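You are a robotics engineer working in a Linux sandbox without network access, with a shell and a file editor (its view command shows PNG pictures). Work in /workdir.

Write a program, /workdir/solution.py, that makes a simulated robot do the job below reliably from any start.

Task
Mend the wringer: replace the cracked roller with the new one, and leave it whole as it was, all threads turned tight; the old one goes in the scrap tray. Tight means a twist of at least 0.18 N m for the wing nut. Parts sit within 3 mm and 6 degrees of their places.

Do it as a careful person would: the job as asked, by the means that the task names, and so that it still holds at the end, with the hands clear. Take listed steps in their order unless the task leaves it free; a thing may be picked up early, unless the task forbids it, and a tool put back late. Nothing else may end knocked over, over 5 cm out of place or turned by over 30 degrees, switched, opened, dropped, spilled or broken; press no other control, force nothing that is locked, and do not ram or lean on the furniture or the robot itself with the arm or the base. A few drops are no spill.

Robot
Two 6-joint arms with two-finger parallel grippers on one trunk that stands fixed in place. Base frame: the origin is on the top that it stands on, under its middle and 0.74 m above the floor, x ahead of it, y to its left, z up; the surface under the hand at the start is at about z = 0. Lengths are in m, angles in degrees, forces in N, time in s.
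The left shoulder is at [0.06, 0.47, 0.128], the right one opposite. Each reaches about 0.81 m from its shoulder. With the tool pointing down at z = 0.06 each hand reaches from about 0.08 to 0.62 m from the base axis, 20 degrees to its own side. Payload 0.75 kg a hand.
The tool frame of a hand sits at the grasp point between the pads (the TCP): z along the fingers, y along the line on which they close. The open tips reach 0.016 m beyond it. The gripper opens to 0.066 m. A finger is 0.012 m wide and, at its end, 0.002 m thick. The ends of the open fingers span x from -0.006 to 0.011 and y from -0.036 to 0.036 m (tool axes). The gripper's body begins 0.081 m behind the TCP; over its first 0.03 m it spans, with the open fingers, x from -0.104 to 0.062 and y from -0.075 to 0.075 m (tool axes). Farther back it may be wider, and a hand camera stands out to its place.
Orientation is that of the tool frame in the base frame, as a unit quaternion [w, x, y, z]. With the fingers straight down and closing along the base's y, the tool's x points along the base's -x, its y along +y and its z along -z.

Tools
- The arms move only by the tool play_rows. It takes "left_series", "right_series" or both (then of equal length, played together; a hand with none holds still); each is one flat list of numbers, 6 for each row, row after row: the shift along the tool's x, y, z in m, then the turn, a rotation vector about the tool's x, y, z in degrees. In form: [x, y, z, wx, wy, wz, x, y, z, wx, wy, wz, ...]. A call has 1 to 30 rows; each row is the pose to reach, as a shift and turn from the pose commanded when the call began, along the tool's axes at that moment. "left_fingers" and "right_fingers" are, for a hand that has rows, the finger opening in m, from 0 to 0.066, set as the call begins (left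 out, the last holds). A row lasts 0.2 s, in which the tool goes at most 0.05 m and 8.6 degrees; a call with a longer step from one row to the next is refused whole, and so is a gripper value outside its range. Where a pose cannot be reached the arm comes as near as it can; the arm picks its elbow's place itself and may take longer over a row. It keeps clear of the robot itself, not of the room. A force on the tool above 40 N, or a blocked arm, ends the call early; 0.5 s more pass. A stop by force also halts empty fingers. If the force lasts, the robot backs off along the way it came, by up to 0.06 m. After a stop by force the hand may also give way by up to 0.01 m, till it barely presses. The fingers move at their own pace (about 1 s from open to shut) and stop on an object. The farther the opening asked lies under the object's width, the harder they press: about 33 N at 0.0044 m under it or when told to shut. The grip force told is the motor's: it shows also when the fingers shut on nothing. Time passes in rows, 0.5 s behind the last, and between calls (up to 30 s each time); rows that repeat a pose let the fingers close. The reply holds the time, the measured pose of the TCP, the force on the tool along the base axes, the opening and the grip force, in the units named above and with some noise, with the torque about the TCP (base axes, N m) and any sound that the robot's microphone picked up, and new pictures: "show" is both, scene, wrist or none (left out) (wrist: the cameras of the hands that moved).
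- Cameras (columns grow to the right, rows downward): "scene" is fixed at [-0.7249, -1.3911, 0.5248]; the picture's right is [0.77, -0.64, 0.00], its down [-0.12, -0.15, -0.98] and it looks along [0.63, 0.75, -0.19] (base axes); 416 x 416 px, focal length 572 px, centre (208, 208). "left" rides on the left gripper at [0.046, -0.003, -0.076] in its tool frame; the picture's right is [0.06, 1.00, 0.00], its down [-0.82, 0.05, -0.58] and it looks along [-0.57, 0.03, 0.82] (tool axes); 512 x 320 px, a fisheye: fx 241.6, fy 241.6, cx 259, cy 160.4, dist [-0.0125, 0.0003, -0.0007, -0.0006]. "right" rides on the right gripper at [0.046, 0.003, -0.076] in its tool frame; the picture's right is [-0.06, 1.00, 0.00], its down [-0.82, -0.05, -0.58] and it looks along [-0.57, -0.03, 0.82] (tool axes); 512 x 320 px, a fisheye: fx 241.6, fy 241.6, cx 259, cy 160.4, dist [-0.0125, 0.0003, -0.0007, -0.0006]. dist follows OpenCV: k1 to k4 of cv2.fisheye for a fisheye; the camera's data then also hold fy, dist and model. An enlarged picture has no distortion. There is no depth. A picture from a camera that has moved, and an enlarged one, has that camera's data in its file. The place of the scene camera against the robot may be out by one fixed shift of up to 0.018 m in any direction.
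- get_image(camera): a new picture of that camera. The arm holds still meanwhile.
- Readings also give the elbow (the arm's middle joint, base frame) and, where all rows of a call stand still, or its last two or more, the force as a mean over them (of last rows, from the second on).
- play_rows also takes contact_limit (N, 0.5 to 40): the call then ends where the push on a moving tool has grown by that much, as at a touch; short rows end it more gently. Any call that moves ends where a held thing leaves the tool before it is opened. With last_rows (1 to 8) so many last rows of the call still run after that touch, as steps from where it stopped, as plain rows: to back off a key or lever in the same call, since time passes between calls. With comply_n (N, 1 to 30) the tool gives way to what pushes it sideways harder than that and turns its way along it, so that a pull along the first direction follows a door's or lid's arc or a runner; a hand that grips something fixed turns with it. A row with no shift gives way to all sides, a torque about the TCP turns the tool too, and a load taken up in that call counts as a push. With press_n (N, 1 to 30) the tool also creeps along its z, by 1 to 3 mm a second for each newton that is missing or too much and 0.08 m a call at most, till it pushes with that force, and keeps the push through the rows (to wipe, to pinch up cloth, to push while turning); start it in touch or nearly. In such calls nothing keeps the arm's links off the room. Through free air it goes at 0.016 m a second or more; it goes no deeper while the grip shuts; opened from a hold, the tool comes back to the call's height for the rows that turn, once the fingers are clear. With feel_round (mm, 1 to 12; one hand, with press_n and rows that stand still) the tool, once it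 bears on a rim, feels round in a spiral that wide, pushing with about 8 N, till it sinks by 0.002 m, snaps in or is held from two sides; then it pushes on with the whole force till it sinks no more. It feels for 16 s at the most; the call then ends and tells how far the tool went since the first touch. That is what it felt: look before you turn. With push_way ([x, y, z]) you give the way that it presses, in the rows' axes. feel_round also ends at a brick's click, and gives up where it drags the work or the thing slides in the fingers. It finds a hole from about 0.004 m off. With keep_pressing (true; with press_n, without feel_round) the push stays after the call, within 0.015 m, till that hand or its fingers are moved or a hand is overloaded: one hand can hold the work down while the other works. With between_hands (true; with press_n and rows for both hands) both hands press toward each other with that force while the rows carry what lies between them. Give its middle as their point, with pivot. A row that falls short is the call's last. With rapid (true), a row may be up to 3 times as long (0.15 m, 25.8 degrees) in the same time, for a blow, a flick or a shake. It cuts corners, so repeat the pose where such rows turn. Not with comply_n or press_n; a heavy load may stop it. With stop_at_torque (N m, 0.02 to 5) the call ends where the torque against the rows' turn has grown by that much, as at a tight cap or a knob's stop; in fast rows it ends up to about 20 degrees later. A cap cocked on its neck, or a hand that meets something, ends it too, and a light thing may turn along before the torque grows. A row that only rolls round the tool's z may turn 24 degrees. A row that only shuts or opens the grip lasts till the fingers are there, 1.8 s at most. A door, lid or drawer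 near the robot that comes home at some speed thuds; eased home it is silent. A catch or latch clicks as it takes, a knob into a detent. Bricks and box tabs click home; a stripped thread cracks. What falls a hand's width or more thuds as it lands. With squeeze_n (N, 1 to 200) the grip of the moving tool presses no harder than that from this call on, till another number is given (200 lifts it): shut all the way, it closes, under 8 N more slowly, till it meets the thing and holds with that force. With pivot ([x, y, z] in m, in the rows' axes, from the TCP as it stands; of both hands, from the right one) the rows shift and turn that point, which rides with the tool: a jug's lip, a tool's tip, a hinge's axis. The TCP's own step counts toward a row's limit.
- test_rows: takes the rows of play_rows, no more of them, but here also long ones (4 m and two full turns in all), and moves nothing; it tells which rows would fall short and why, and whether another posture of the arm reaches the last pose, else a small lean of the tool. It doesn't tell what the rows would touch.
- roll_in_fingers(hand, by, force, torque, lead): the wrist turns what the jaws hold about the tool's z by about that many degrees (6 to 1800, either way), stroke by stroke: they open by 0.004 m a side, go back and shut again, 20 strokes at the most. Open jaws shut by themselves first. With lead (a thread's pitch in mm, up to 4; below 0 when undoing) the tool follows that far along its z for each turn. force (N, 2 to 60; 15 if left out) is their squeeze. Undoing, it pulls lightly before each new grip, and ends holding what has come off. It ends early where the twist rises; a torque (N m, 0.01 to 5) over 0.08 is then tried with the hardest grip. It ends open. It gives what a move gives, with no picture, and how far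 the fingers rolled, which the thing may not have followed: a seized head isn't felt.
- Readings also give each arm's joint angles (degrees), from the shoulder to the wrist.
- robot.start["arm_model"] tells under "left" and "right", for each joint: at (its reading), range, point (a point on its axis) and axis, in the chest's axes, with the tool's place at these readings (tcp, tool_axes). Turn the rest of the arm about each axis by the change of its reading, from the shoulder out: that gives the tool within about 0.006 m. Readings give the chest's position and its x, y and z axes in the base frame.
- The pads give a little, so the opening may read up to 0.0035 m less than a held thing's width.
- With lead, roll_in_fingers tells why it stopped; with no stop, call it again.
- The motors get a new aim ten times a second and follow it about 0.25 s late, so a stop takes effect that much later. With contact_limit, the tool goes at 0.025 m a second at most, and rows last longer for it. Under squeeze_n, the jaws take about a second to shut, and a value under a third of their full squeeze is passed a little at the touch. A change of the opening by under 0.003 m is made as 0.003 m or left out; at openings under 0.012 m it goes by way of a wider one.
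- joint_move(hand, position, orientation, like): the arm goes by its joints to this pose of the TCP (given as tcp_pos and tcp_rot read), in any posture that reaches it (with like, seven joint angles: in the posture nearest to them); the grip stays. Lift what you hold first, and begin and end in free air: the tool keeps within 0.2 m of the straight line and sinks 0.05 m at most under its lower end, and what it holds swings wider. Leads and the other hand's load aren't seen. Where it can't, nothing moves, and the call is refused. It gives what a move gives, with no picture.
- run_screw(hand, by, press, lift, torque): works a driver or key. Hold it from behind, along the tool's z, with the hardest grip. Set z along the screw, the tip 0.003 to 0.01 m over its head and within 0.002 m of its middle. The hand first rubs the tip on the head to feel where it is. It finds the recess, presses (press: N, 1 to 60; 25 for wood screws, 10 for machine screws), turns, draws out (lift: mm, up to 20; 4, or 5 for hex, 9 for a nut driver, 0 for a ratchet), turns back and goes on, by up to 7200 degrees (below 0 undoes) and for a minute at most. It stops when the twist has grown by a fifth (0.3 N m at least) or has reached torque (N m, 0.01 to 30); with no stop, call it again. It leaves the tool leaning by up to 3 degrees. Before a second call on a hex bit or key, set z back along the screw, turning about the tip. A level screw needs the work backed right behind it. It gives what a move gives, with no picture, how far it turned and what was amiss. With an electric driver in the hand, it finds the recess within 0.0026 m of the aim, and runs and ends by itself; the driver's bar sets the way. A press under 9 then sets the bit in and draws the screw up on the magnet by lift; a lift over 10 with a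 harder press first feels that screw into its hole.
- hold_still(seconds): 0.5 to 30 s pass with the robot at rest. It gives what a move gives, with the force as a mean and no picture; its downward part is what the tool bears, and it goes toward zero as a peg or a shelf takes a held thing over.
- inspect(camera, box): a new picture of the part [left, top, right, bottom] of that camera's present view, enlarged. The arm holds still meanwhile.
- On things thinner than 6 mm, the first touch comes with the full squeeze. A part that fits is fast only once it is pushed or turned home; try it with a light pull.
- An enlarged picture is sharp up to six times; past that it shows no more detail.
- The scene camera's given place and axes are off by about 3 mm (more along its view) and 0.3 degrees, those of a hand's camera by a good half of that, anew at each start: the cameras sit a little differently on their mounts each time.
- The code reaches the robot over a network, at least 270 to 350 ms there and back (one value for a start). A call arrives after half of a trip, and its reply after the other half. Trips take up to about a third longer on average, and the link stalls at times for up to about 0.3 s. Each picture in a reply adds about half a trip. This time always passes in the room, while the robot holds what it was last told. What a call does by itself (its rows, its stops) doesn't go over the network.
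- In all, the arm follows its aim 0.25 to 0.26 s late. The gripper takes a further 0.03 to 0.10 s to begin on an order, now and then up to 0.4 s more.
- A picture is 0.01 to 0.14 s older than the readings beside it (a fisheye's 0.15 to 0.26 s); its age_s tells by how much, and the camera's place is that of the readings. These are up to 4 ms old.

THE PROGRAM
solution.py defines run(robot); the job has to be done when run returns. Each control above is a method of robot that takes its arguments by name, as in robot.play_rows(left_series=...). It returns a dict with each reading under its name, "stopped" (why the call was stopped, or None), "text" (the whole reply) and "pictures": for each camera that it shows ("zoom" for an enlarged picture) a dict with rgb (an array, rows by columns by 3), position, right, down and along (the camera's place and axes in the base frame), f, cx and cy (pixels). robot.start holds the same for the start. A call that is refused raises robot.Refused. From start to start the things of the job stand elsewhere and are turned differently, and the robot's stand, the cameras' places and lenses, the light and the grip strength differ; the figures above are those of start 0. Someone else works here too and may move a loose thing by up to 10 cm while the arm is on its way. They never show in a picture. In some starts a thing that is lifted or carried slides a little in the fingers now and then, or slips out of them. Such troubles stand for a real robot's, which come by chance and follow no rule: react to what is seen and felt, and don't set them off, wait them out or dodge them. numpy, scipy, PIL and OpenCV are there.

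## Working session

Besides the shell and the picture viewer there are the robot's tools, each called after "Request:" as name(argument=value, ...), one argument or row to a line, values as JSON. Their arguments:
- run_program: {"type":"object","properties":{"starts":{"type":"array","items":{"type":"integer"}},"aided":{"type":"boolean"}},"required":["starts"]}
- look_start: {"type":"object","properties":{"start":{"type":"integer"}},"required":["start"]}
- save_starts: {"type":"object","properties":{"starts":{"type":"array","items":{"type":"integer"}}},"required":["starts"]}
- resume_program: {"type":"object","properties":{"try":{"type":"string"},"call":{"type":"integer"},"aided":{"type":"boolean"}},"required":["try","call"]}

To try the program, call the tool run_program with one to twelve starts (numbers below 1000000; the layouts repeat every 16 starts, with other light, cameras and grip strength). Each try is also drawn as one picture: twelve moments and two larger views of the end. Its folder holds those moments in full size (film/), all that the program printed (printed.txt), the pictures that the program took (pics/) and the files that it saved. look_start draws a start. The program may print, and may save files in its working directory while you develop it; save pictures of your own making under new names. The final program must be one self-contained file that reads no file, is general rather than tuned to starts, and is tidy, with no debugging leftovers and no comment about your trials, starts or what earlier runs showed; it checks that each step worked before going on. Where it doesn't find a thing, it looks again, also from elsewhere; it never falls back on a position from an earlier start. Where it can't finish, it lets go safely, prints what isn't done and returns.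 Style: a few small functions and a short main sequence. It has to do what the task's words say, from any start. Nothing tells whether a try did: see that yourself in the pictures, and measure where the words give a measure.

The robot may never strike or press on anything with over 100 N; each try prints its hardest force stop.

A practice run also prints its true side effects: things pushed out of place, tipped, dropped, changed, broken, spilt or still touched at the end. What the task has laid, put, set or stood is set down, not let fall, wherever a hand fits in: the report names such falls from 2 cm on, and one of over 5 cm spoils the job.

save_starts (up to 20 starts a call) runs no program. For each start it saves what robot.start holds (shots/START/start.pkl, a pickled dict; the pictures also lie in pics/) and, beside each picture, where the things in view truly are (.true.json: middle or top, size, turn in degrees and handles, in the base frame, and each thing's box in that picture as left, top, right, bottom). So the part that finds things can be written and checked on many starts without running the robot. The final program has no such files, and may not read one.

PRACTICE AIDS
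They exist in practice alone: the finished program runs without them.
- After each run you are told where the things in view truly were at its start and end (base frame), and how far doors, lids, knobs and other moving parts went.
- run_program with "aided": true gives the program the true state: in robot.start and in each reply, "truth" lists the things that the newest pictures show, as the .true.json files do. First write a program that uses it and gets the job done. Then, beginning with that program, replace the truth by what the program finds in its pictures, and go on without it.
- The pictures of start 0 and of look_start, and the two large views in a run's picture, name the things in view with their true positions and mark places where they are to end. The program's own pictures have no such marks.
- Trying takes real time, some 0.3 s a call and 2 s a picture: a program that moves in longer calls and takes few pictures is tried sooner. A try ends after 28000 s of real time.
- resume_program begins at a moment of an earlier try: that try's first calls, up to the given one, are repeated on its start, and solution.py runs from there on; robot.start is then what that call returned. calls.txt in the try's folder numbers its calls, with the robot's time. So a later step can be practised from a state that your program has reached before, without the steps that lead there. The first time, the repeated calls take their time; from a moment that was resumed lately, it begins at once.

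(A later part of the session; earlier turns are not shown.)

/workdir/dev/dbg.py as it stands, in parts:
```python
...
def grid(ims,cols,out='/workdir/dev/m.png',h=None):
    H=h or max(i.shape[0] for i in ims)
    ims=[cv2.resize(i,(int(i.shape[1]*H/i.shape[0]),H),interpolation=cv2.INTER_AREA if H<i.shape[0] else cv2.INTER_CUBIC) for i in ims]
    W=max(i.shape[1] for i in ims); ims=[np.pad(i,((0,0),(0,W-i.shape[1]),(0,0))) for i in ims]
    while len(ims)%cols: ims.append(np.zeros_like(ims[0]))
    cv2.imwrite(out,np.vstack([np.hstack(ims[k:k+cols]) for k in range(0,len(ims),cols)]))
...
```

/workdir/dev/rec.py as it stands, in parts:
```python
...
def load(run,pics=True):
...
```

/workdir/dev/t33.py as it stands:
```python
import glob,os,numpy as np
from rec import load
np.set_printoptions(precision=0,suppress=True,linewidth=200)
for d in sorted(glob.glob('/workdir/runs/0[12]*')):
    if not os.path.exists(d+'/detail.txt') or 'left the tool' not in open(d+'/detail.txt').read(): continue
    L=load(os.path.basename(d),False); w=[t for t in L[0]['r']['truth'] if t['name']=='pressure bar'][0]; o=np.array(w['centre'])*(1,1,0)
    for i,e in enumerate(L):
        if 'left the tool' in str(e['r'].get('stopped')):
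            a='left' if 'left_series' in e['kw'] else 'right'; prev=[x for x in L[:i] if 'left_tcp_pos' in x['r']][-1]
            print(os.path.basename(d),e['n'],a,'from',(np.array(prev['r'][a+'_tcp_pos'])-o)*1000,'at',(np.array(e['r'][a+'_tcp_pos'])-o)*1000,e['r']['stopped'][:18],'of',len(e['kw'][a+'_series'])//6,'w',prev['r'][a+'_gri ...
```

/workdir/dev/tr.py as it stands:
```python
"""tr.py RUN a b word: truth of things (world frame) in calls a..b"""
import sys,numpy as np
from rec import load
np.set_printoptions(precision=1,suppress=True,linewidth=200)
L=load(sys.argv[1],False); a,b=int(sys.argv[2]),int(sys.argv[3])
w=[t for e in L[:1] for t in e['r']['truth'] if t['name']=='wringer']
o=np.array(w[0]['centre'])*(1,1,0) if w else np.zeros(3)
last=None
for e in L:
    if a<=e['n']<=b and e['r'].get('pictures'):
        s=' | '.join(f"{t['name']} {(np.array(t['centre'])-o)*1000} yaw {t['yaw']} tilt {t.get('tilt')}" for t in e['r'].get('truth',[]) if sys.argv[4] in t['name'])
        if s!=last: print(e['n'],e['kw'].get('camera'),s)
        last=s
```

Request:
run_program(
  starts=[17,18,19,24,30,32,36,38,42,43,44,47],
  aided=true,
)

```text
start 17: the program ran to its end; ended at 686 s after 336 calls; force stops 0; side effects: wr bearing0 on the floor; picture: runs/024_start17/film.png
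truly, at the start (base frame, m): new roller middle [0.244, 0.158, 0.023], turned -180.0 degrees; pressure bar middle [0.31, -0.06, 0.165], turned -90.0 degrees; sprung bearing middle [0.31, 0.071, 0.13], turned -90.0 degrees; sprung bearing middle [0.31, -0.192, 0.13], turned -90.0 degrees; wing nut middle [0.31, 0.1, 0.184], turned -90.0 degrees; wing nut middle [0.31, -0.22, 0.184], turned -90.0 degrees; cracked roller middle [0.31, -0.06, 0.102], turned -90.0 degrees; scrap top [0.36, -0.39, 0.004], turned -90.0 degrees; wringer handwheel middle [0.31, -0.09, 0.057], turned to 0.0 degrees (shut 0.0, open 360.0); wringer leaflet middle [0.573, -0.055, 0.133], turned -93.0 degrees; scrap tray middle [0.36, -0.39, 0.015], turned -90.0 degrees; roller cradle middle [0.35, 0.24, 0.021], turned 0.0 degrees
truly, at the end (base frame, m): new roller middle [0.244, 0.158, 0.023], turned -180.0 degrees; pressure bar middle [0.191, -0.099, 0.008], turned -90.0 degrees; sprung bearing middle [-0.83, 0.287, -0.728], turned -94.0 degrees; sprung bearing middle [0.31, -0.192, 0.13], turned -90.0 degrees; wing nut middle [0.151, 0.26, 0.011], turned -89.0 degrees; wing nut middle [0.111, -0.24, 0.011], turned 90.0 degrees; cracked roller middle [0.31, -0.06, 0.102], turned -90.0 degrees; scrap top [0.36, -0.39, 0.004], turned -90.0 degrees; scrap tray middle [0.36, -0.39, 0.015], turned -90.0 degrees; roller cradle middle [0.35, 0.24, 0.021], turned 0.0 degrees
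truly, parts that move: wringer handwheel turns from 0 (shut) to 360 (open) degrees: 0 at the start, 0 to 0 on the way, 0 at the end
reached step 4 calls 336 real 609 s cpu 59
DROP right wing nut at [-200. -180.    7.] call 262 | the right hand was stopped on its way @ 264 | DROP left bearing at [-221.  301.  170.] call 309 | the left bearing has slipped out of the fingers @ 312 | Traceback (most recent call last): | sol.Lost: the left bearing has slipped out of the fingers | During handling of the above exception, another exception occurred: | Traceback (most recent call last): | sol.Trouble: the left bearing is nowhere to be seen

start 18: the program ran to its end; ended at 1135 s after 529 calls; force stops 5, the hardest at 55 N; side effects: wr roller is still touched; wr roller old was dropped, not set down; picture: runs/024_start18/film.png
truly, at the start (base frame, m): new roller middle [0.285, 0.117, 0.028], turned -135.0 degrees; pressure bar middle [0.31, -0.11, 0.165], turned -90.0 degrees; sprung bearing middle [0.31, 0.021, 0.13], turned -90.0 degrees; sprung bearing middle [0.31, -0.242, 0.13], turned -90.0 degrees; wing nut middle [0.31, 0.05, 0.184], turned -90.0 degrees; wing nut middle [0.31, -0.27, 0.184], turned -90.0 degrees; cracked roller middle [0.31, -0.11, 0.102], turned -90.0 degrees; scrap top [0.36, -0.44, 0.004], turned -90.0 degrees; wringer handwheel middle [0.31, -0.14, 0.057], turned to 0.0 degrees (shut 0.0, open 360.0); wringer leaflet middle [0.535, -0.097, 0.133], turned -84.0 degrees; roller cradle middle [0.317, 0.201, 0.021], turned 6.0 degrees; scrap tray middle [0.36, -0.44, 0.015], turned -90.0 degrees
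truly, at the end (base frame, m): new roller middle [0.246, -0.038, 0.087], turned -101.0 degrees; pressure bar middle [0.373, -0.568, 0.008], turned 0.0 degrees; sprung bearing middle [0.111, 0.226, 0.026], turned -90.0 degrees; sprung bearing middle [0.134, -0.25, 0.026], turned -89.0 degrees; wing nut middle [0.13, 0.149, 0.011], turned -90.0 degrees; wing nut middle [0.192, -0.269, 0.011], turned -90.0 degrees; cracked roller middle [0.327, -0.439, 0.027], turned -163.0 degrees; scrap top [0.343, -0.435, 0.004], turned -86.0 degrees; wringer handwheel middle [0.31, -0.14, 0.056], turned to 33.3 degrees (shut 0.0, open 360.0); roller cradle middle [0.317, 0.201, 0.021], turned 6.0 degrees; scrap tray middle [0.343, -0.435, 0.015], turned -86.0 degrees; wringer leaflet middle [0.535, -0.097, 0.133], turned -84.0 degrees
truly, parts that move: wringer handwheel turns from 0 (shut) to 360 (open) degrees: 0 at the start, 0 to 33.3 on the way, 33.3 at the end
reached step 7 calls 529 real 948 s cpu 120
the left hand has nowhere to put the new roller @ 527 | the left hand has nowhere to put the new roller @ 527 | the left hand was stopped on its way @ 529 | the left hand has nowhere to put the new roller @ 529 | the left hand has nowhere to put the new roller @ 529 | the left hand has nowhere to put the new roller @ 529 | Traceback (most recent call last): | sol.Trouble: the new roller could not be moved

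start 19: the program ran to its end; ended at 330 s after 155 calls; force stops 0; side effects: none; picture: runs/024_start19/film.png
truly, at the start (base frame, m): new roller middle [0.259, 0.102, 0.023], turned -157.0 degrees; pressure bar middle [0.31, -0.11, 0.165], turned -90.0 degrees; sprung bearing middle [0.31, 0.021, 0.13], turned -90.0 degrees; sprung bearing middle [0.31, -0.242, 0.13], turned -90.0 degrees; wing nut middle [0.31, 0.05, 0.184], turned -90.0 degrees; wing nut middle [0.31, -0.27, 0.184], turned -90.0 degrees; cracked roller middle [0.31, -0.11, 0.102], turned -90.0 degrees; scrap top [0.36, -0.44, 0.004], turned -90.0 degrees; wringer handwheel middle [0.31, -0.14, 0.057], turned to 0.0 degrees (shut 0.0, open 360.0); wringer leaflet middle [0.583, -0.108, 0.133], turned -88.0 degrees; roller cradle middle [0.291, 0.218, 0.021], turned 21.0 degrees; scrap tray middle [0.36, -0.44, 0.015], turned -90.0 degrees
truly, at the end (base frame, m): new roller middle [0.26, 0.1, 0.023], turned -157.0 degrees; pressure bar middle [0.31, -0.11, 0.165], turned -90.0 degrees; sprung bearing middle [0.31, 0.021, 0.13], turned -90.0 degrees; sprung bearing middle [0.31, -0.242, 0.13], turned -90.0 degrees; wing nut middle [0.197, 0.14, 0.007], turned 8.0 degrees; wing nut middle [0.31, -0.27, 0.184], turned -90.0 degrees; cracked roller middle [0.31, -0.11, 0.102], turned -90.0 degrees; scrap top [0.36, -0.44, 0.004], turned -90.0 degrees; roller cradle middle [0.285, 0.228, 0.021], turned 16.0 degrees; scrap tray middle [0.36, -0.44, 0.015], turned -90.0 degrees; wringer handwheel middle [0.31, -0.14, 0.057], turned to 0.0 degrees (shut 0.0, open 360.0)
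truly, parts that move: wringer handwheel turns from 0 (shut) to 360 (open) degrees: 0 at the start, 0 to 0 on the way, 0 at the end
reached step 1 calls 155 real 381 s cpu 55
no hand can move the left wing nut @ 155 | no hand can move the left wing nut @ 155 | no hand can move the left wing nut @ 155 | no hand can move the left wing nut @ 155 | no hand can move the left wing nut @ 155 | no hand can move the left wing nut @ 155 | Traceback (most recent call last): | sol.Trouble: the left wing nut could not be moved

start 24: the program ran to its end; ended at 722 s after 353 calls; force stops 0; side effects: none; picture: runs/024_start24/film.png
truly, at the start (base frame, m): new roller middle [0.224, 0.183, 0.031], turned -129.0 degrees; pressure bar middle [0.31, -0.06, 0.165], turned -90.0 degrees; sprung bearing middle [0.31, 0.071, 0.13], turned -90.0 degrees; sprung bearing middle [0.31, -0.192, 0.13], turned -90.0 degrees; wing nut middle [0.31, 0.1, 0.184], turned -90.0 degrees; wing nut middle [0.31, -0.22, 0.184], turned -90.0 degrees; cracked roller middle [0.31, -0.06, 0.102], turned -90.0 degrees; scrap top [0.36, -0.39, 0.004], turned -90.0 degrees; wringer handwheel middle [0.31, -0.09, 0.057], turned to 0.0 degrees (shut 0.0, open 360.0); wringer leaflet middle [0.576, -0.046, 0.133], turned -96.0 degrees; roller cradle middle [0.263, 0.212, 0.021], turned -5.0 degrees; scrap tray middle [0.36, -0.39, 0.015], turned -90.0 degrees
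truly, at the end (base frame, m): new roller middle [0.224, 0.183, 0.031], turned -129.0 degrees; pressure bar middle [0.392, -0.518, 0.008], turned 180.0 degrees; sprung bearing middle [0.191, 0.02, 0.026], turned -90.0 degrees; sprung bearing middle [0.461, -0.102, 0.015], turned 168.0 degrees; wing nut middle [0.257, 0.363, 0.011], turned 118.0 degrees; wing nut middle [0.193, -0.258, 0.011], turned -90.0 degrees; cracked roller middle [0.31, -0.06, 0.102], turned -90.0 degrees; scrap top [0.36, -0.39, 0.004], turned -90.0 degrees; wringer handwheel middle [0.31, -0.09, 0.057], turned to 0.0 degrees (shut 0.0, open 360.0); scrap tray middle [0.36, -0.39, 0.015], turned -90.0 degrees; roller cradle middle [0.263, 0.212, 0.021], turned -5.0 degrees; wringer leaflet middle [0.576, -0.046, 0.133], turned -96.0 degrees
truly, parts that move: wringer handwheel turns from 0 (shut) to 360 (open) degrees: 0 at the start, 0 to 0 on the way, 0 at the end
reached step 5 calls 353 real 632 s cpu 56
DROP left wing nut at [-40. 420.  53.] call 150 | the left wing nut has slipped out of the fingers @ 153 | DROP right bearing at [  -1. -131.  192.] call 350 | the right bearing has slipped out of the fingers @ 353 | Traceback (most recent call last): | sol.Lost: the right bearing has slipped out of the fingers | During handling of the above exception, another exception occurred: | Traceback (most recent call last): | cv2.error: OpenCV(4.12.0) :-1: error: (-5:Bad argument) in function 'warpAffine' | > Overload resolution failed: | >  - src is not a numpy array, neither a scalar | >  - Expected Ptr<cv::UMat> for argument 'src'

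start 30: the program ran to its end; ended at 334 s after 154 calls; force stops 0; side effects: none; picture: runs/024_start30/film.png
truly, at the start (base frame, m): new roller middle [0.2, 0.159, 0.027], turned -141.0 degrees; pressure bar middle [0.31, -0.01, 0.165], turned -90.0 degrees; sprung bearing middle [0.31, 0.121, 0.13], turned -90.0 degrees; sprung bearing middle [0.31, -0.142, 0.13], turned -90.0 degrees; wing nut middle [0.31, 0.15, 0.184], turned -90.0 degrees; wing nut middle [0.31, -0.17, 0.184], turned -90.0 degrees; cracked roller middle [0.31, -0.01, 0.102], turned -90.0 degrees; scrap top [0.36, -0.34, 0.004], turned -90.0 degrees; wringer handwheel middle [0.31, -0.04, 0.057], turned to 0.0 degrees (shut 0.0, open 360.0); roller cradle middle [0.249, 0.254, 0.021], turned 5.0 degrees; wringer leaflet middle [0.565, -0.018, 0.133], turned -103.0 degrees; scrap tray middle [0.36, -0.34, 0.015], turned -90.0 degrees
truly, at the end (base frame, m): new roller middle [0.2, 0.159, 0.027], turned -141.0 degrees; pressure bar middle [0.31, -0.01, 0.165], turned -90.0 degrees; sprung bearing middle [0.31, 0.121, 0.13], turned -90.0 degrees; sprung bearing middle [0.31, -0.142, 0.13], turned -90.0 degrees; wing nut middle [0.3, 0.191, 0.011], turned 49.0 degrees; wing nut middle [0.31, -0.17, 0.184], turned -90.0 degrees; cracked roller middle [0.31, -0.01, 0.102], turned -90.0 degrees; scrap top [0.36, -0.34, 0.004], turned -90.0 degrees; roller cradle middle [0.249, 0.254, 0.021], turned 5.0 degrees; scrap tray middle [0.36, -0.34, 0.015], turned -90.0 degrees; wringer handwheel middle [0.31, -0.04, 0.057], turned to 0.0 degrees (shut 0.0, open 360.0); wringer leaflet middle [0.565, -0.018, 0.133], turned -103.0 degrees
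truly, parts that move: wringer handwheel turns from 0 (shut) to 360 (open) degrees: 0 at the start, 0 to 0 on the way, 0 at the end
reached step 1 calls 154 real 377 s cpu 45
no hand can move the left wing nut @ 154 | no hand can move the left wing nut @ 154 | no hand can move the left wing nut @ 154 | no hand can move the left wing nut @ 154 | no hand can move the left wing nut @ 154 | no hand can move the left wing nut @ 154 | Traceback (most recent call last): | sol.Trouble: the left wing nut could not be moved

start 32: the program ran to its end; ended at 343 s after 162 calls; force stops 0; side effects: none; picture: runs/024_start32/film.png
truly, at the start (base frame, m): new roller middle [0.311, 0.174, 0.028], turned 35.0 degrees; pressure bar middle [0.31, -0.06, 0.165], turned -90.0 degrees; sprung bearing middle [0.31, 0.072, 0.13], turned -90.0 degrees; sprung bearing middle [0.31, -0.192, 0.13], turned -90.0 degrees; wing nut middle [0.31, 0.1, 0.184], turned -90.0 degrees; wing nut middle [0.31, -0.22, 0.184], turned -90.0 degrees; cracked roller middle [0.31, -0.06, 0.102], turned -90.0 degrees; scrap top [0.36, -0.39, 0.004], turned -90.0 degrees; wringer handwheel middle [0.31, -0.09, 0.057], turned to 0.0 degrees (shut 0.0, open 360.0); roller cradle middle [0.378, 0.241, 0.021], turned 1.0 degrees; wringer leaflet middle [0.587, -0.032, 0.133], turned -95.0 degrees; scrap tray middle [0.36, -0.39, 0.015], turned -90.0 degrees
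truly, at the end (base frame, m): new roller middle [0.311, 0.174, 0.028], turned 35.0 degrees; pressure bar middle [0.31, -0.06, 0.165], turned -90.0 degrees; sprung bearing middle [0.31, 0.072, 0.13], turned -90.0 degrees; sprung bearing middle [0.31, -0.192, 0.13], turned -90.0 degrees; wing nut middle [0.245, 0.212, 0.016], turned 136.0 degrees; cracked roller middle [0.31, -0.06, 0.102], turned -90.0 degrees; scrap top [0.36, -0.39, 0.004], turned -90.0 degrees; roller cradle middle [0.379, 0.241, 0.021], turned 1.0 degrees; scrap tray middle [0.36, -0.39, 0.015], turned -90.0 degrees; wringer handwheel middle [0.31, -0.09, 0.057], turned to 0.0 degrees (shut 0.0, open 360.0); wringer leaflet middle [0.587, -0.032, 0.133], turned -95.0 degrees
truly, parts that move: wringer handwheel turns from 0 (shut) to 360 (open) degrees: 0 at the start, 0 to 0 on the way, 0 at the end
reached step 1 calls 162 real 382 s cpu 52
no hand can move the left wing nut @ 162 | no hand can move the left wing nut @ 162 | no hand can move the left wing nut @ 162 | no hand can move the left wing nut @ 162 | no hand can move the left wing nut @ 162 | no hand can move the left wing nut @ 162 | Traceback (most recent call last): | sol.Trouble: the left wing nut could not be moved

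start 36: the program ran to its end; ended at 315 s after 153 calls; force stops 0; side effects: none; picture: runs/024_start36/film.png
truly, at the start (base frame, m): new roller middle [0.14, 0.133, 0.023], turned 45.0 degrees; pressure bar middle [0.26, -0.01, 0.165], turned -90.0 degrees; sprung bearing middle [0.26, 0.122, 0.13], turned -90.0 degrees; sprung bearing middle [0.26, -0.142, 0.13], turned -90.0 degrees; wing nut middle [0.26, 0.15, 0.184], turned -90.0 degrees; wing nut middle [0.26, -0.17, 0.184], turned -90.0 degrees; cracked roller middle [0.26, -0.01, 0.102], turned -90.0 degrees; scrap top [0.31, -0.34, 0.004], turned -90.0 degrees; wringer handwheel middle [0.26, -0.04, 0.057], turned to 0.0 degrees (shut 0.0, open 360.0); scrap tray middle [0.31, -0.34, 0.015], turned -90.0 degrees; wringer leaflet middle [0.508, 0.092, 0.133], turned -79.0 degrees; roller cradle middle [0.195, 0.255, 0.021], turned 15.0 degrees
truly, at the end (base frame, m): new roller middle [0.14, 0.133, 0.023], turned 45.0 degrees; pressure bar middle [0.26, -0.01, 0.165], turned -90.0 degrees; sprung bearing middle [0.26, 0.122, 0.13], turned -90.0 degrees; sprung bearing middle [0.26, -0.142, 0.13], turned -90.0 degrees; wing nut middle [0.228, 0.331, 0.007], turned -40.0 degrees; wing nut middle [0.26, -0.17, 0.184], turned -90.0 degrees; cracked roller middle [0.26, -0.01, 0.102], turned -90.0 degrees; scrap top [0.31, -0.34, 0.004], turned -90.0 degrees; roller cradle middle [0.195, 0.255, 0.021], turned 15.0 degrees; scrap tray middle [0.31, -0.34, 0.015], turned -90.0 degrees; wringer leaflet middle [0.508, 0.092, 0.133], turned -79.0 degrees; wringer handwheel middle [0.26, -0.04, 0.057], turned to 0.0 degrees (shut 0.0, open 360.0)
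truly, parts that move: wringer handwheel turns from 0 (shut) to 360 (open) degrees: 0 at the start, 0 to 0 on the way, 0 at the end
reached step 1 calls 153 real 338 s cpu 51
no hand can move the left wing nut @ 153 | no hand can move the left wing nut @ 153 | no hand can move the left wing nut @ 153 | no hand can move the left wing nut @ 153 | no hand can move the left wing nut @ 153 | no hand can move the left wing nut @ 153 | Traceback (most recent call last): | sol.Trouble: the left wing nut could not be moved

start 38: the program ran to its end; ended at 700 s after 334 calls; force stops 0; side effects: none; picture: runs/024_start38/film.png
truly, at the start (base frame, m): new roller middle [0.228, 0.06, 0.023], turned 83.0 degrees; pressure bar middle [0.31, -0.06, 0.165], turned -90.0 degrees; sprung bearing middle [0.31, 0.071, 0.13], turned -90.0 degrees; sprung bearing middle [0.31, -0.192, 0.13], turned -90.0 degrees; wing nut middle [0.31, 0.1, 0.184], turned -90.0 degrees; wing nut middle [0.31, -0.22, 0.184], turned -90.0 degrees; cracked roller middle [0.31, -0.06, 0.102], turned -90.0 degrees; scrap top [0.36, -0.39, 0.004], turned -90.0 degrees; wringer handwheel middle [0.31, -0.09, 0.057], turned to 0.0 degrees (shut 0.0, open 360.0); roller cradle middle [0.35, 0.24, 0.021], turned 0.0 degrees; wringer leaflet middle [0.586, -0.103, 0.133], turned -95.0 degrees; scrap tray middle [0.36, -0.39, 0.015], turned -90.0 degrees
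truly, at the end (base frame, m): new roller middle [0.228, 0.06, 0.023], turned 83.0 degrees; pressure bar middle [0.112, -0.141, 0.008], turned -90.0 degrees; sprung bearing middle [0.271, -0.046, 0.02], turned 20.0 degrees; sprung bearing middle [0.31, -0.191, 0.13], turned -90.0 degrees; wing nut middle [0.15, 0.221, 0.011], turned -90.0 degrees; wing nut middle [0.2, -0.256, 0.011], turned -80.0 degrees; cracked roller middle [0.31, -0.06, 0.102], turned -90.0 degrees; scrap top [0.36, -0.39, 0.004], turned -90.0 degrees; wringer handwheel middle [0.31, -0.09, 0.057], turned to 0.0 degrees (shut 0.0, open 360.0); roller cradle middle [0.35, 0.24, 0.021], turned 0.0 degrees; scrap tray middle [0.36, -0.39, 0.015], turned -90.0 degrees; wringer leaflet middle [0.586, -0.103, 0.133], turned -95.0 degrees
truly, parts that move: wringer handwheel turns from 0 (shut) to 360 (open) degrees: 0 at the start, 0 to 0 on the way, 0 at the end
reached step 4 calls 334 real 614 s cpu 63
DROP pressure bar at [  21. -132.  206.] call 274 | the pressure bar has slipped out of the fingers @ 277 | DROP left bearing at [-18. 135. 191.] call 331 | the left bearing has slipped out of the fingers @ 334 | Traceback (most recent call last): | sol.Lost: the left bearing has slipped out of the fingers | During handling of the above exception, another exception occurred: | Traceback (most recent call last): | cv2.error: OpenCV(4.12.0) :-1: error: (-5:Bad argument) in function 'warpAffine' | > Overload resolution failed: | >  - src is not a numpy array, neither a scalar | >  - Expected Ptr<cv::UMat> for argument 'src'

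start 42: the program ran to its end; ended at 765 s after 364 calls; force stops 0; side effects: none; picture: runs/024_start42/film.png
truly, at the start (base frame, m): new roller middle [0.289, 0.228, 0.029], turned 122.0 degrees; pressure bar middle [0.31, -0.06, 0.165], turned -90.0 degrees; sprung bearing middle [0.31, 0.071, 0.13], turned -90.0 degrees; sprung bearing middle [0.31, -0.192, 0.13], turned -90.0 degrees; wing nut middle [0.31, 0.1, 0.184], turned -90.0 degrees; wing nut middle [0.31, -0.22, 0.184], turned -90.0 degrees; cracked roller middle [0.31, -0.06, 0.102], turned -90.0 degrees; scrap top [0.36, -0.39, 0.004], turned -90.0 degrees; wringer handwheel middle [0.31, -0.09, 0.057], turned to 0.0 degrees (shut 0.0, open 360.0); roller cradle middle [0.321, 0.277, 0.021], turned -2.0 degrees; wringer leaflet middle [0.565, -0.039, 0.133], turned -98.0 degrees
truly, at the end (base frame, m): new roller middle [0.289, 0.228, 0.029], turned 122.0 degrees; pressure bar middle [0.193, -0.057, 0.008], turned -90.0 degrees; sprung bearing middle [0.191, 0.178, 0.026], turned -90.0 degrees; sprung bearing middle [0.167, -0.156, 0.025], turned -101.0 degrees; wing nut middle [0.131, 0.198, 0.011], turned -79.0 degrees; wing nut middle [0.111, -0.238, 0.011], turned 90.0 degrees; cracked roller middle [0.31, -0.06, 0.102], turned -90.0 degrees; scrap top [0.36, -0.39, 0.004], turned -90.0 degrees; scrap tray middle [0.36, -0.39, 0.015], turned -90.0 degrees; roller cradle middle [0.321, 0.277, 0.021], turned -2.0 degrees
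truly, parts that move: wringer handwheel turns from 0 (shut) to 360 (open) degrees: 0 at the start, 0 to 0 on the way, 0 at the end
reached step 5 calls 364 real 646 s cpu 64
the left wing nut has slipped out of the fingers @ 157 | DROP right bearing at [-172. -104.   39.] call 337 | the right bearing has slipped out of the fingers @ 340 | Traceback (most recent call last): | sol.Lost: the right bearing has slipped out of the fingers | During handling of the above exception, another exception occurred: | Traceback (most recent call last): | sol.Trouble: the right bearing is nowhere to be seen

start 43: the program ran to its end; ended at 652 s after 322 calls; force stops 0; side effects: none; picture: runs/024_start43/film.png
truly, at the start (base frame, m): new roller middle [0.226, 0.201, 0.031], turned -33.0 degrees; pressure bar middle [0.31, -0.11, 0.165], turned -90.0 degrees; sprung bearing middle [0.31, 0.021, 0.13], turned -90.0 degrees; sprung bearing middle [0.31, -0.242, 0.13], turned -90.0 degrees; wing nut middle [0.31, 0.05, 0.184], turned -90.0 degrees; wing nut middle [0.31, -0.27, 0.184], turned -90.0 degrees; cracked roller middle [0.31, -0.11, 0.102], turned -90.0 degrees; scrap top [0.36, -0.44, 0.004], turned -90.0 degrees; wringer handwheel middle [0.31, -0.14, 0.057], turned to 0.0 degrees (shut 0.0, open 360.0); wringer leaflet middle [0.492, -0.12, 0.133], turned -91.0 degrees; scrap tray middle [0.36, -0.44, 0.015], turned -90.0 degrees; roller cradle middle [0.28, 0.219, 0.021], turned 11.0 degrees
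truly, at the end (base frame, m): new roller middle [0.226, 0.201, 0.031], turned -33.0 degrees; pressure bar middle [0.191, -0.11, 0.008], turned -88.0 degrees; sprung bearing middle [0.387, 0.291, 0.012], turned -91.0 degrees; sprung bearing middle [0.31, -0.242, 0.13], turned -90.0 degrees; wing nut middle [0.093, 0.169, 0.011], turned -89.0 degrees; wing nut middle [0.113, -0.23, 0.011], turned 90.0 degrees; cracked roller middle [0.31, -0.11, 0.102], turned -90.0 degrees; scrap top [0.36, -0.44, 0.004], turned -90.0 degrees; roller cradle middle [0.28, 0.219, 0.021], turned 11.0 degrees; scrap tray middle [0.36, -0.44, 0.015], turned -90.0 degrees; wringer handwheel middle [0.31, -0.14, 0.057], turned to 0.0 degrees (shut 0.0, open 360.0); wringer leaflet middle [0.492, -0.12, 0.133], turned -91.0 degrees
truly, parts that move: wringer handwheel turns from 0 (shut) to 360 (open) degrees: 0 at the start, 0 to 0 on the way, 0 at the end
reached step 4 calls 322 real 601 s cpu 75
no hand can move the left bearing @ 322 | no hand can move the left bearing @ 322 | no hand can move the left bearing @ 322 | no hand can move the left bearing @ 322 | no hand can move the left bearing @ 322 | no hand can move the left bearing @ 322 | Traceback (most recent call last): | sol.Trouble: the left bearing could not be moved

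start 44: the program ran to its end; ended at 697 s after 342 calls; force stops 0; side effects: none; picture: runs/024_start44/film.png
truly, at the start (base frame, m): new roller middle [0.204, 0.224, 0.031], turned -15.0 degrees; pressure bar middle [0.31, -0.06, 0.165], turned -90.0 degrees; sprung bearing middle [0.31, 0.071, 0.13], turned -90.0 degrees; sprung bearing middle [0.31, -0.192, 0.13], turned -90.0 degrees; wing nut middle [0.31, 0.1, 0.184], turned -90.0 degrees; wing nut middle [0.31, -0.22, 0.184], turned -90.0 degrees; cracked roller middle [0.31, -0.06, 0.102], turned -90.0 degrees; scrap top [0.36, -0.39, 0.004], turned -90.0 degrees; wringer handwheel middle [0.31, -0.09, 0.057], turned to 0.0 degrees (shut 0.0, open 360.0); wringer leaflet middle [0.512, -0.072, 0.133], turned -83.0 degrees; roller cradle middle [0.259, 0.221, 0.021], turned 10.0 degrees; scrap tray middle [0.36, -0.39, 0.015], turned -90.0 degrees
truly, at the end (base frame, m): new roller middle [0.204, 0.224, 0.031], turned -15.0 degrees; pressure bar middle [0.185, -0.06, 0.008], turned -89.0 degrees; sprung bearing middle [0.082, 0.291, 0.012], turned -99.0 degrees; sprung bearing middle [0.31, -0.192, 0.13], turned -90.0 degrees; wing nut middle [0.23, 0.321, 0.011], turned -90.0 degrees; wing nut middle [0.112, -0.24, 0.011], turned 90.0 degrees; cracked roller middle [0.31, -0.06, 0.102], turned -90.0 degrees; scrap top [0.36, -0.39, 0.004], turned -90.0 degrees; scrap tray middle [0.36, -0.39, 0.015], turned -90.0 degrees; roller cradle middle [0.259, 0.221, 0.021], turned 10.0 degrees
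truly, parts that move: wringer handwheel turns from 0 (shut) to 360 (open) degrees: 0 at the start, 0 to 0 on the way, 0 at the end
reached step 4 calls 342 real 611 s cpu 67
the pressure bar has slipped out of the fingers @ 278 | DROP left bearing at [-18. 340. 209.] call 311 | the left bearing has slipped out of the fingers @ 314 | no hand can move the left bearing @ 316 | the left bearing is not where it was @ 318 | Traceback (most recent call last): | sol.Lost: the left bearing is not where it was | During handling of the above exception, another exception occurred: | Traceback (most recent call last): | sol.Trouble: the left bearing is nowhere to be seen

start 47: the program ran to its end; ended at 336 s after 159 calls; force stops 0; side effects: none; picture: runs/024_start47/film.png
truly, at the start (base frame, m): new roller middle [0.137, 0.283, 0.031], turned 33.0 degrees; pressure bar middle [0.26, 0.09, 0.165], turned -90.0 degrees; sprung bearing middle [0.26, -0.042, 0.13], turned -90.0 degrees; wing nut middle [0.26, 0.25, 0.184], turned -90.0 degrees; wing nut middle [0.26, -0.07, 0.184], turned -90.0 degrees; cracked roller middle [0.26, 0.09, 0.102], turned -90.0 degrees; scrap top [0.31, -0.24, 0.004], turned -90.0 degrees; roller cradle middle [0.199, 0.312, 0.021], turned 2.0 degrees; scrap tray middle [0.31, -0.24, 0.015], turned -90.0 degrees; wringer leaflet middle [0.482, 0.083, 0.133], turned -91.0 degrees; wringer handwheel middle [0.26, 0.06, 0.057], turned to 0.0 degrees (shut 0.0, open 360.0)
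truly, at the end (base frame, m): new roller middle [0.137, 0.283, 0.031], turned 33.0 degrees; pressure bar middle [0.26, 0.09, 0.165], turned -90.0 degrees; wing nut middle [0.072, 0.192, 0.007], turned 177.0 degrees; wing nut middle [0.26, -0.07, 0.184], turned -90.0 degrees; cracked roller middle [0.26, 0.09, 0.102], turned -90.0 degrees; scrap top [0.31, -0.24, 0.004], turned -90.0 degrees; roller cradle middle [0.199, 0.312, 0.021], turned 2.0 degrees; wringer handwheel middle [0.26, 0.06, 0.057], turned to 0.0 degrees (shut 0.0, open 360.0); scrap tray middle [0.31, -0.24, 0.015], turned -90.0 degrees; wringer leaflet middle [0.482, 0.083, 0.133], turned -91.0 degrees
truly, parts that move: wringer handwheel turns from 0 (shut) to 360 (open) degrees: 0 at the start, 0 to 0 on the way, 0 at the end
reached step 1 calls 159 real 388 s cpu 60
no hand can move the left wing nut @ 159 | no hand can move the left wing nut @ 159 | no hand can move the left wing nut @ 159 | no hand can move the left wing nut @ 159 | no hand can move the left wing nut @ 159 | no hand can move the left wing nut @ 159 | Traceback (most recent call last): | sol.Trouble: the left wing nut could not be moved
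```

```bash
cd /workdir; for s in 19 30 32 36 47 43 44 42 24; do echo "== $s"; awk '/DROP|slipped/,0' runs/024_start$s/detail.txt | grep "DROP\|search\|plan\|slipped\|not where" | cut -c1-140 | tail -6; done; cat > dev/t34.py <<'EOF'
import sys,glob,cv2,numpy as np
from rec import load
from dbg import grid
ims=[]
for s,word in zip(sys.argv[1::2],sys.argv[2::2]):
    L=load(s); P=[e for e in L if e['name']=='get_image'][-2:]
    for e in P[-1:] if len(sys.argv)>13 else P:
        im=list(e['r']['pictures'].values())[0]['rgb'][...,::-1].copy(); cv2.putText(im,f'{s[4:]} {e["n"]}',(5,15),0,.5,(0,255,255)); ims.append(im)
grid(ims,3)
EOF
cd dev; rm -f m.png; python3 t34.py $(for s in 19 30 32 36 47 43 44 18 24; do echo 024_start$s x; done)
```

```text
== 19
DROP left wing nut at [-100.  212.  154.] call 147
the left wing nut has slipped out of the fingers
   search left wing nut 20.508950114250183 [-113.19  259.39   12.25] [ 0.05 -0.88 -0.47] -86.74028620141578
== 30
DROP left wing nut at [-10. 201. 189.] call 146
the left wing nut has slipped out of the fingers
   search left wing nut 23.698091188073157 [-10.16 200.45  -0.15] [-0.  0.  1.] -40.9916059895388
== 32
DROP left wing nut at [-69. 220. 171.] call 148
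the left wing nut has slipped out of the fingers
   search left wing nut 8.7047602891922 [-63.83 261.23   8.99] [0.41 0.91 0.  ] 65.88619746112185
  plan left wing nut left shift 1 lean -11 [-41.  87.  63.]
the left wing nut is not where it was
   search left wing nut 13.071591871976851 [-71.68 266.55   8.92] [0.76 0.65 0.  ] 40.81413687265945
== 36
DROP left wing nut at [ -1. 362. 113.] call 145
the left wing nut has slipped out of the fingers
   search left wing nut 27.963953113555906 [-25.57 348.72  12.14] [-0.58 -0.66 -0.47] 48.761031326981126
== 47
DROP left wing nut at [-47. 130. 186.] call 149
the left wing nut has slipped out of the fingers
   search left wing nut 6.246970930695533 [-181.58   93.49    8.95] [-0.16  0.99 -0.  ] -80.98099724214056
  plan left wing nut left shift -2 lean 15 [-70. -63. -51.]
== 43
the pressure bar has slipped out of the fingers
   search pressure bar 292.9122 [-118.75    0.43   20.75] [0. 0. 1.] 2.105956084868402
  plan left bearing left shift -2 lean -10 [0. 0. 0.]
DROP left bearing at [-77. 400. 204.] call 317
the left bearing has slipped out of the fingers
   search left bearing 7.507043087482453 [102.19 402.04  11.88] [-1.   -0.05 -0.  ] 2.727567341123962
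== 44
  plan left bearing left shift -0 lean 0 [  7. -90.   7.]
the left bearing is not where it was
   search left bearing 0 [ 79.34 328.41  20.11] [-0.99 -0.15 -0.  ] 8.469162665856057
   search left bearing 0 [ 79.34 328.41  20.11] [-0.99 -0.15 -0.  ] 8.469162665856057
    raise Lost(f'the {part.name} is not where it was')
sol.Lost: the left bearing is not where it was
== 42
DROP right bearing at [-172. -104.   39.] call 337
the right bearing has slipped out of the fingers
   search right bearing 0 [-197.74  -98.95   15.48] [-0.01 -0.01  1.  ] 0.13119072967477902
   search right bearing 0 [-197.74  -98.95   15.48] [-0.01 -0.01  1.  ] 0.13119072967477902
    raise Lost(f'the {part.name} has slipped out of the fingers')
sol.Lost: the right bearing has slipped out of the fingers
== 24
DROP right bearing at [  -1. -131.  192.] call 350
the right bearing has slipped out of the fingers
    raise Lost(f'the {part.name} has slipped out of the fingers')
sol.Lost: the right bearing has slipped out of the fingers
    return bench.search(thing, glance(bench, thing.T), guesses, thing.T[:2, 3], (280, 280))
  File "/workdir/dev/sol.py", line 953, in search
```

View /workdir/dev/m.png

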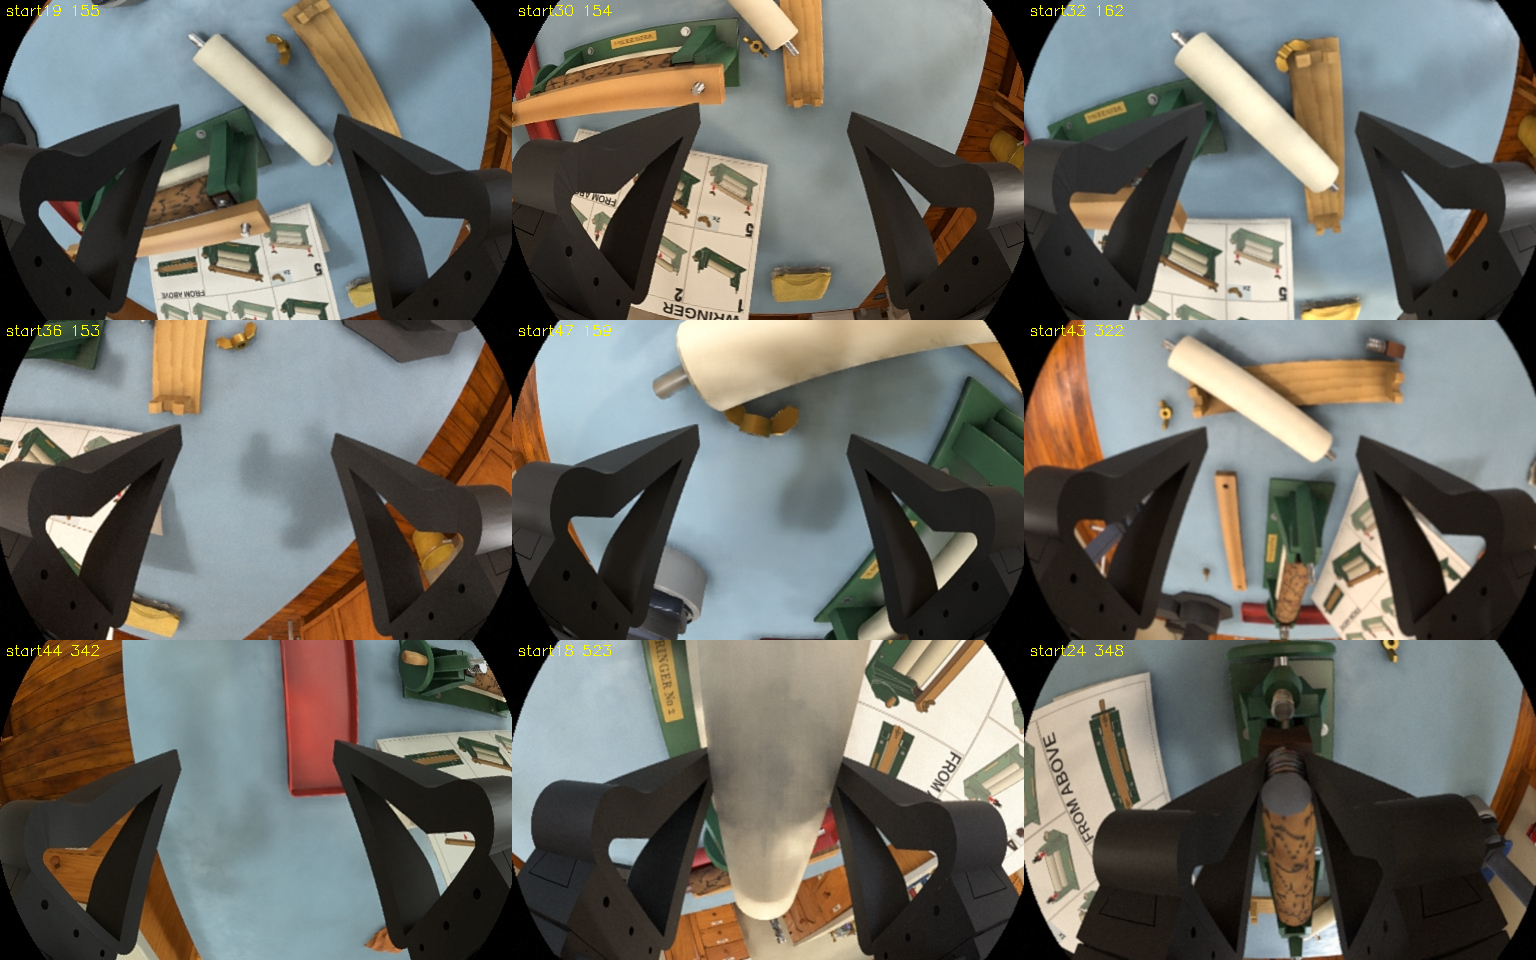

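```bash
cd /workdir && awk '/## 6/,0' runs/024_start18/detail.txt | grep -v "cal \|lower\|try \|nowhere\|!!" | cut -c1-150 | head -48; cd dev; python3 t33.py | tail -9 | cut -c1-150; python3 tr.py 024_start18 380 529 roller | grep -v cradle | cut -c1-170 | head -20
```

```text
## 6 scrapping the cracked roller
   travel right 14 [[-177.0, -136.0, 94.0], [52.0, -332.0, 200.0]]
   travel right 14 [[51.0, -330.0, 196.0], [52.0, -332.0, 200.0]]
   travel left 14 [[-44.0, 490.0, 302.0], [-5.0, 282.0, 300.0]]
   travel left 14 [[-6.0, 282.0, 301.0], [-95.0, 222.0, 300.0]]
   travel left 14 [[-96.0, 222.0, 299.0], [-45.0, 492.0, 300.0]]
   travel left 14 [[-44.0, 493.0, 299.0], [114.0, 602.0, 300.0]]
   travel right 14 [[53.0, -331.0, 202.0], [-8.0, -64.0, 300.0]]
   travel right 14 [[-7.0, -64.0, 304.0], [-97.0, -2.0, 301.0]]
   travel right 14 [[-98.0, -1.0, 300.0], [-52.0, -273.0, 300.0]]
   travel right 14 [[-54.0, -275.0, 298.0], [106.0, -386.0, 300.0]]
   search scrap tray 206.99955 [  51.77 -332.06   -3.27] [-0.  0.  1.] -89.93193739270558
  plan cracked roller right shift 1 lean 0 [0. 0. 0.]
   travel left 14 [[114.0, 602.0, 300.0], [-45.0, 492.0, 300.0]]
   travel right 14 [[105.0, -384.0, 298.0], [0.0, 1.0, 150.0]]
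   shut cracked roller [-1.03 -2.49 -2.18 -0.51  0.21 -0.22] 44.5 [-1.1 -2.7  0.6]
   fit cracked roller [-0.51 -0.16  0.6   0.8   0.02 -0.13] 0.94 239
   travel right 14 [[1.0, -1.0, 225.0], [51.0, -333.0, 225.0]]
DROP cracked roller at [  44. -292.  222.] call 389
the cracked roller has slipped out of the fingers
   travel right 14 [[50.0, -332.0, 285.0], [33.0, -251.0, 290.0]]
   travel right 14 [[33.0, -252.0, 288.0], [33.0, -251.0, 290.0]]
   travel left 14 [[-47.0, 492.0, 299.0], [-5.0, 282.0, 300.0]]
   travel left 14 [[-5.0, 281.0, 299.0], [-95.0, 222.0, 300.0]]
   travel left 14 [[-93.0, 219.0, 298.0], [-45.0, 492.0, 300.0]]
   travel left 14 [[-51.0, 493.0, 299.0], [114.0, 602.0, 300.0]]
   travel right 14 [[35.0, -249.0, 289.0], [-8.0, -64.0, 300.0]]
   travel right 14 [[-9.0, -63.0, 300.0], [-97.0, -2.0, 301.0]]
   travel right 14 [[-98.0, -1.0, 303.0], [-52.0, -273.0, 300.0]]
   travel right 14 [[-54.0, -274.0, 297.0], [106.0, -386.0, 300.0]]
   search cracked roller 66.02047299295663 [  17.33 -330.08   25.09] [0. 0. 1.] -72.638018905954
   travel left 14 [[116.0, 603.0, 300.0], [-45.0, 492.0, 300.0]]
   travel right 14 [[106.0, -386.0, 299.0], [52.0, -332.0, 200.0]]
   travel right 14 [[52.0, -332.0, 200.0], [52.0, -332.0, 200.0]]
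   travel left 14 [[-47.0, 494.0, 302.0], [-5.0, 282.0, 300.0]]
   travel left 14 [[-6.0, 281.0, 297.0], [-95.0, 222.0, 300.0]]
   travel left 14 [[-94.0, 220.0, 297.0], [-45.0, 492.0, 300.0]]
   travel left 14 [[-48.0, 492.0, 300.0], [114.0, 602.0, 300.0]]
   travel right 14 [[50.0, -331.0, 199.0], [-8.0, -64.0, 300.0]]
   travel right 14 [[-9.0, -62.0, 302.0], [-97.0, -2.0, 301.0]]
   travel right 14 [[-97.0, -2.0, 300.0], [-52.0, -273.0, 300.0]]
   travel right 14 [[-51.0, -274.0, 301.0], [106.0, -386.0, 300.0]]
   search scrap tray 203.93775000000002 [  34.55 -327.09   -3.02] [0. 0. 1.] -85.87781918651909
   travel left 14 [[116.0, 604.0, 303.0], [-45.0, 492.0, 300.0]]
   travel right 14 [[107.0, -384.0, 299.0], [35.0, -327.0, 200.0]]
   travel right 14 [[37.0, -328.0, 198.0], [35.0, -327.0, 200.0]]
   travel left 14 [[-47.0, 492.0, 297.0], [-5.0, 282.0, 300.0]]
   travel left 14 [[-4.0, 283.0, 301.0], [-95.0, 222.0, 300.0]]
021_start23 322 right from [   0. -127.  188.] at [ 123. -217.   66.] stopped in row 26  of 29 w 0.0165 -> 0.0 []
021_start25 143 left from [-160.  286.   33.] at [-162.  282.   27.] stopped in row 7 ( of 7 w 0.0171 -> 0.0038 []
021_start25 249 right from [   1. -165.  209.] at [  -6. -261.  181.] stopped in row 11  of 30 w 0.0171 -> 0.0 []
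021_start26 493 right from [-116.   -7.   32.] at [-120.   -7.  181.] stopped in row 8 ( of 21 w 0.0334 -> 0.0 ['heard: thud']
021_start30 547 left from [-55. 357.  35.] at [-56. 359. 130.] stopped in row 6 ( of 29 w 0.0168 -> 0.0 []
023_start30 289 right from [  81. -463.  200.] at [  78. -458.   31.] stopped in row 12  of 12 w 0.0333 -> 0.0 []
024_start24 199 right from [   0. -163.  189.] at [   1. -164.  190.] stopped in row 1 ( of 1 w 0.0597 -> 0.0169 []
024_start42 156 left from [-184.  260.  120.] at [-182.  258.   35.] stopped in row 6 ( of 8 w 0.0168 -> 0.0 []
024_start44 51 left from [  8. 161. 192.] at [  9. 161. 194.] stopped in row 3 ( of 8 w 0.017 -> 0.0158 []
```

```bash
cd /workdir && awk '/## 7/,0' runs/024_start18/detail.txt | grep -v "cal \|lower\|try \|nowhere\|travel.*30[0-9].0\]\]" | cut -c1-150 | head -40; cd dev; python3 - <<'EOF'
from rec import load
import numpy as np
np.set_printoptions(precision=0,suppress=True)
L=load('024_start18',False); last=None
for e in L:
    if e['n']>440 and e['r'].get('pictures'):
        s=[(np.array(t['centre'])*1000-(310,-110,0),t['yaw'],t.get('tilt')) for t in e['r'].get('truth',[]) if t['name']=='new roller']
        if s and str(s)!=last: print(e['n'],*s[0]); last=str(s)
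EOF
grep -n "STOP" ../runs/024_start{24,44,43}/detail.txt | cut -c1-160;  grep -B6 -A3 "slipped" ../runs/024_start44/detail.txt | head -12 | cut -c1-140
```

```text
## 7 putting in the new roller
  plan new roller left shift 1 lean 20 [ -0.  -0. 134.]
   travel left 14 [[115.0, 604.0, 300.0], [-14.0, 237.0, 70.0]]
   fit new roller [-2.3   1.61  2.25  1.62 -1.7   0.37] 1.00 178
   shut new roller [-1.09  1.38 -1.18  0.14  0.06  0.12] 45.1 [-0.9  2.3 -0.1]
   fit new roller [ 0.05 -0.13  0.45 -0.14  0.06  0.15] 0.98 250
   travel left 9 [[-28.0, 230.0, 180.0], [-120.0, 0.0, 180.0], [-0.0, -1.0, 165.0]]
DROP new roller at [-28. 231.  32.] call 465
the new roller has slipped out of the fingers
!! at call 468
   travel left 14 [[-28.0, 229.0, 135.0], [-27.0, 230.0, 200.0]]
   travel left 14 [[-29.0, 227.0, 201.0], [-27.0, 230.0, 250.0]]
   search new roller 120.61650713533163 [-26.79 231.16  25.12] [-0. -0.  1.] -45.5575567893564
  plan new roller left shift 1 lean 20 [ -0.  -0. 134.]
   travel left 14 [[113.0, 608.0, 301.0], [-17.0, 241.0, 70.0]]
   fit new roller [-1.17  0.5   2.27  1.74 -1.8   0.27] 1.00 178
   shut new roller [-0.1   0.06 -0.43 -0.11  0.05 -0.03] 45.0 [-0.6 -0.4  0.3]
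   fit new roller [-0.54  0.13  0.32 -0.11  0.09  0.11] 0.99 249
   travel left 9 [[-29.0, 233.0, 180.0], [-120.0, 0.0, 180.0], [0.0, -1.0, 165.0]]
   fit new roller [-0.27 -0.25 -0.04 -3.79  0.03 -0.57] 0.74 244
   travel right 14 [[-52.0, -273.0, 301.0], [-15.0, -215.0, 235.0]]
   fit new roller [-0.23  2.3   0.15 -0.43  0.    0.08] 0.69 83 0.69 0.72 0.61 0.64 0.61
[  4.  -2. 147.] is out of reach
!! at call 507
   travel left 1 [[1.0, -2.0, 135.0], [-0.0, -3.0, 149.0]]
   fit new roller [ 0.   -0.09  1.31 -0.5  -0.06  0.03] 0.81 245
   fit new roller [-0.59  0.74 -0.07 -0.52 -0.    0.45] 0.69 89 0.69 0.64 0.67 0.55 0.65
   fit new roller [ 0.82  1.38  0.27 -0.3   0.    0.13] 0.78 86
   fit new roller [-0.44 -0.53 -1.32 -4.3   0.05 -1.6 ] 0.74 214
  set down new roller [-0.21  0.61 32.83 -5.15 -0.78 -1.87]
  off by [-0.21  0.61 32.83 -5.15 -0.78 -1.87]
[  4.  -5. 145.] is out of reach
!! at call 523
!! at call 523
   travel left 5 [[0.0, -4.0, 165.0], [-120.0, 0.0, 180.0], [-85.0, 419.0, 180.0]]
   STOP stopped in row 8 (left hand): the force on the tool passed its limit at 40 N (the readings are from after the stop); the commanded pose is now
the left hand was stopped on its way
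!! at call 524
!! at call 524
!! at call 524
442 [-26. 228.  28.] -135.0 123
465 [-27. 230.  33.] -135.0 122
470 [-28. 231.  28.] -135.0 123
499 [-28. 233.  32.] -136.0 124
502 [ -1.   2. 147.] -91.0 115
507 [  0.   0. 133.] -90.0 115
509 [ -6.   1. 148.] -91.0 106
513 [  1.  -1. 138.] -91.0 107
517 [  1.  -1. 139.] -91.0 107
523 [  0.  -2. 135.] -92.0 107
../runs/024_start24/detail.txt:157:   STOP stopped in row 1 (right hand): the held thing left the tool; the commanded pose is now the measured one
../runs/024_start44/detail.txt:48:   STOP stopped in row 3 (left hand): the held thing left the tool; the commanded pose is now the measured one
   cal right 1 [-0.25 -0.25 -0.89 -0.18 -0.01  0.08] 0.85 265
   shut pressure bar [ 0.74 -0.15 -0.23 -0.01 -0.09  0.05] 33.6 [ 0.  -0.2 -0.1]
   cal right 2 [-0.64 -0.16 -0.02 -0.08  0.21  0.02] 0.70 70
   fit pressure bar [ 0.02 -0.6  -0.28 -0.63 -0.02 -0.09] 0.81 308
   travel right 14 [[-0.0, -3.0, 225.0], [-120.0, -2.0, 195.0]]
DROP pressure bar at [-121.    1.  182.] call 275
the pressure bar has slipped out of the fingers
!! at call 278
   travel right 14 [[-121.0, -2.0, 180.0], [-121.0, 1.0, 200.0]]
   cal right 1 [ 0.1  -0.   -0.3  -0.12 -0.07 -0.03] 0.83 303
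--
   shut left bearing [-0.45  0.35 -1.61  0.39 -0.03  0.02] 16.8 [ 1.4 -3.  -0.2]
```

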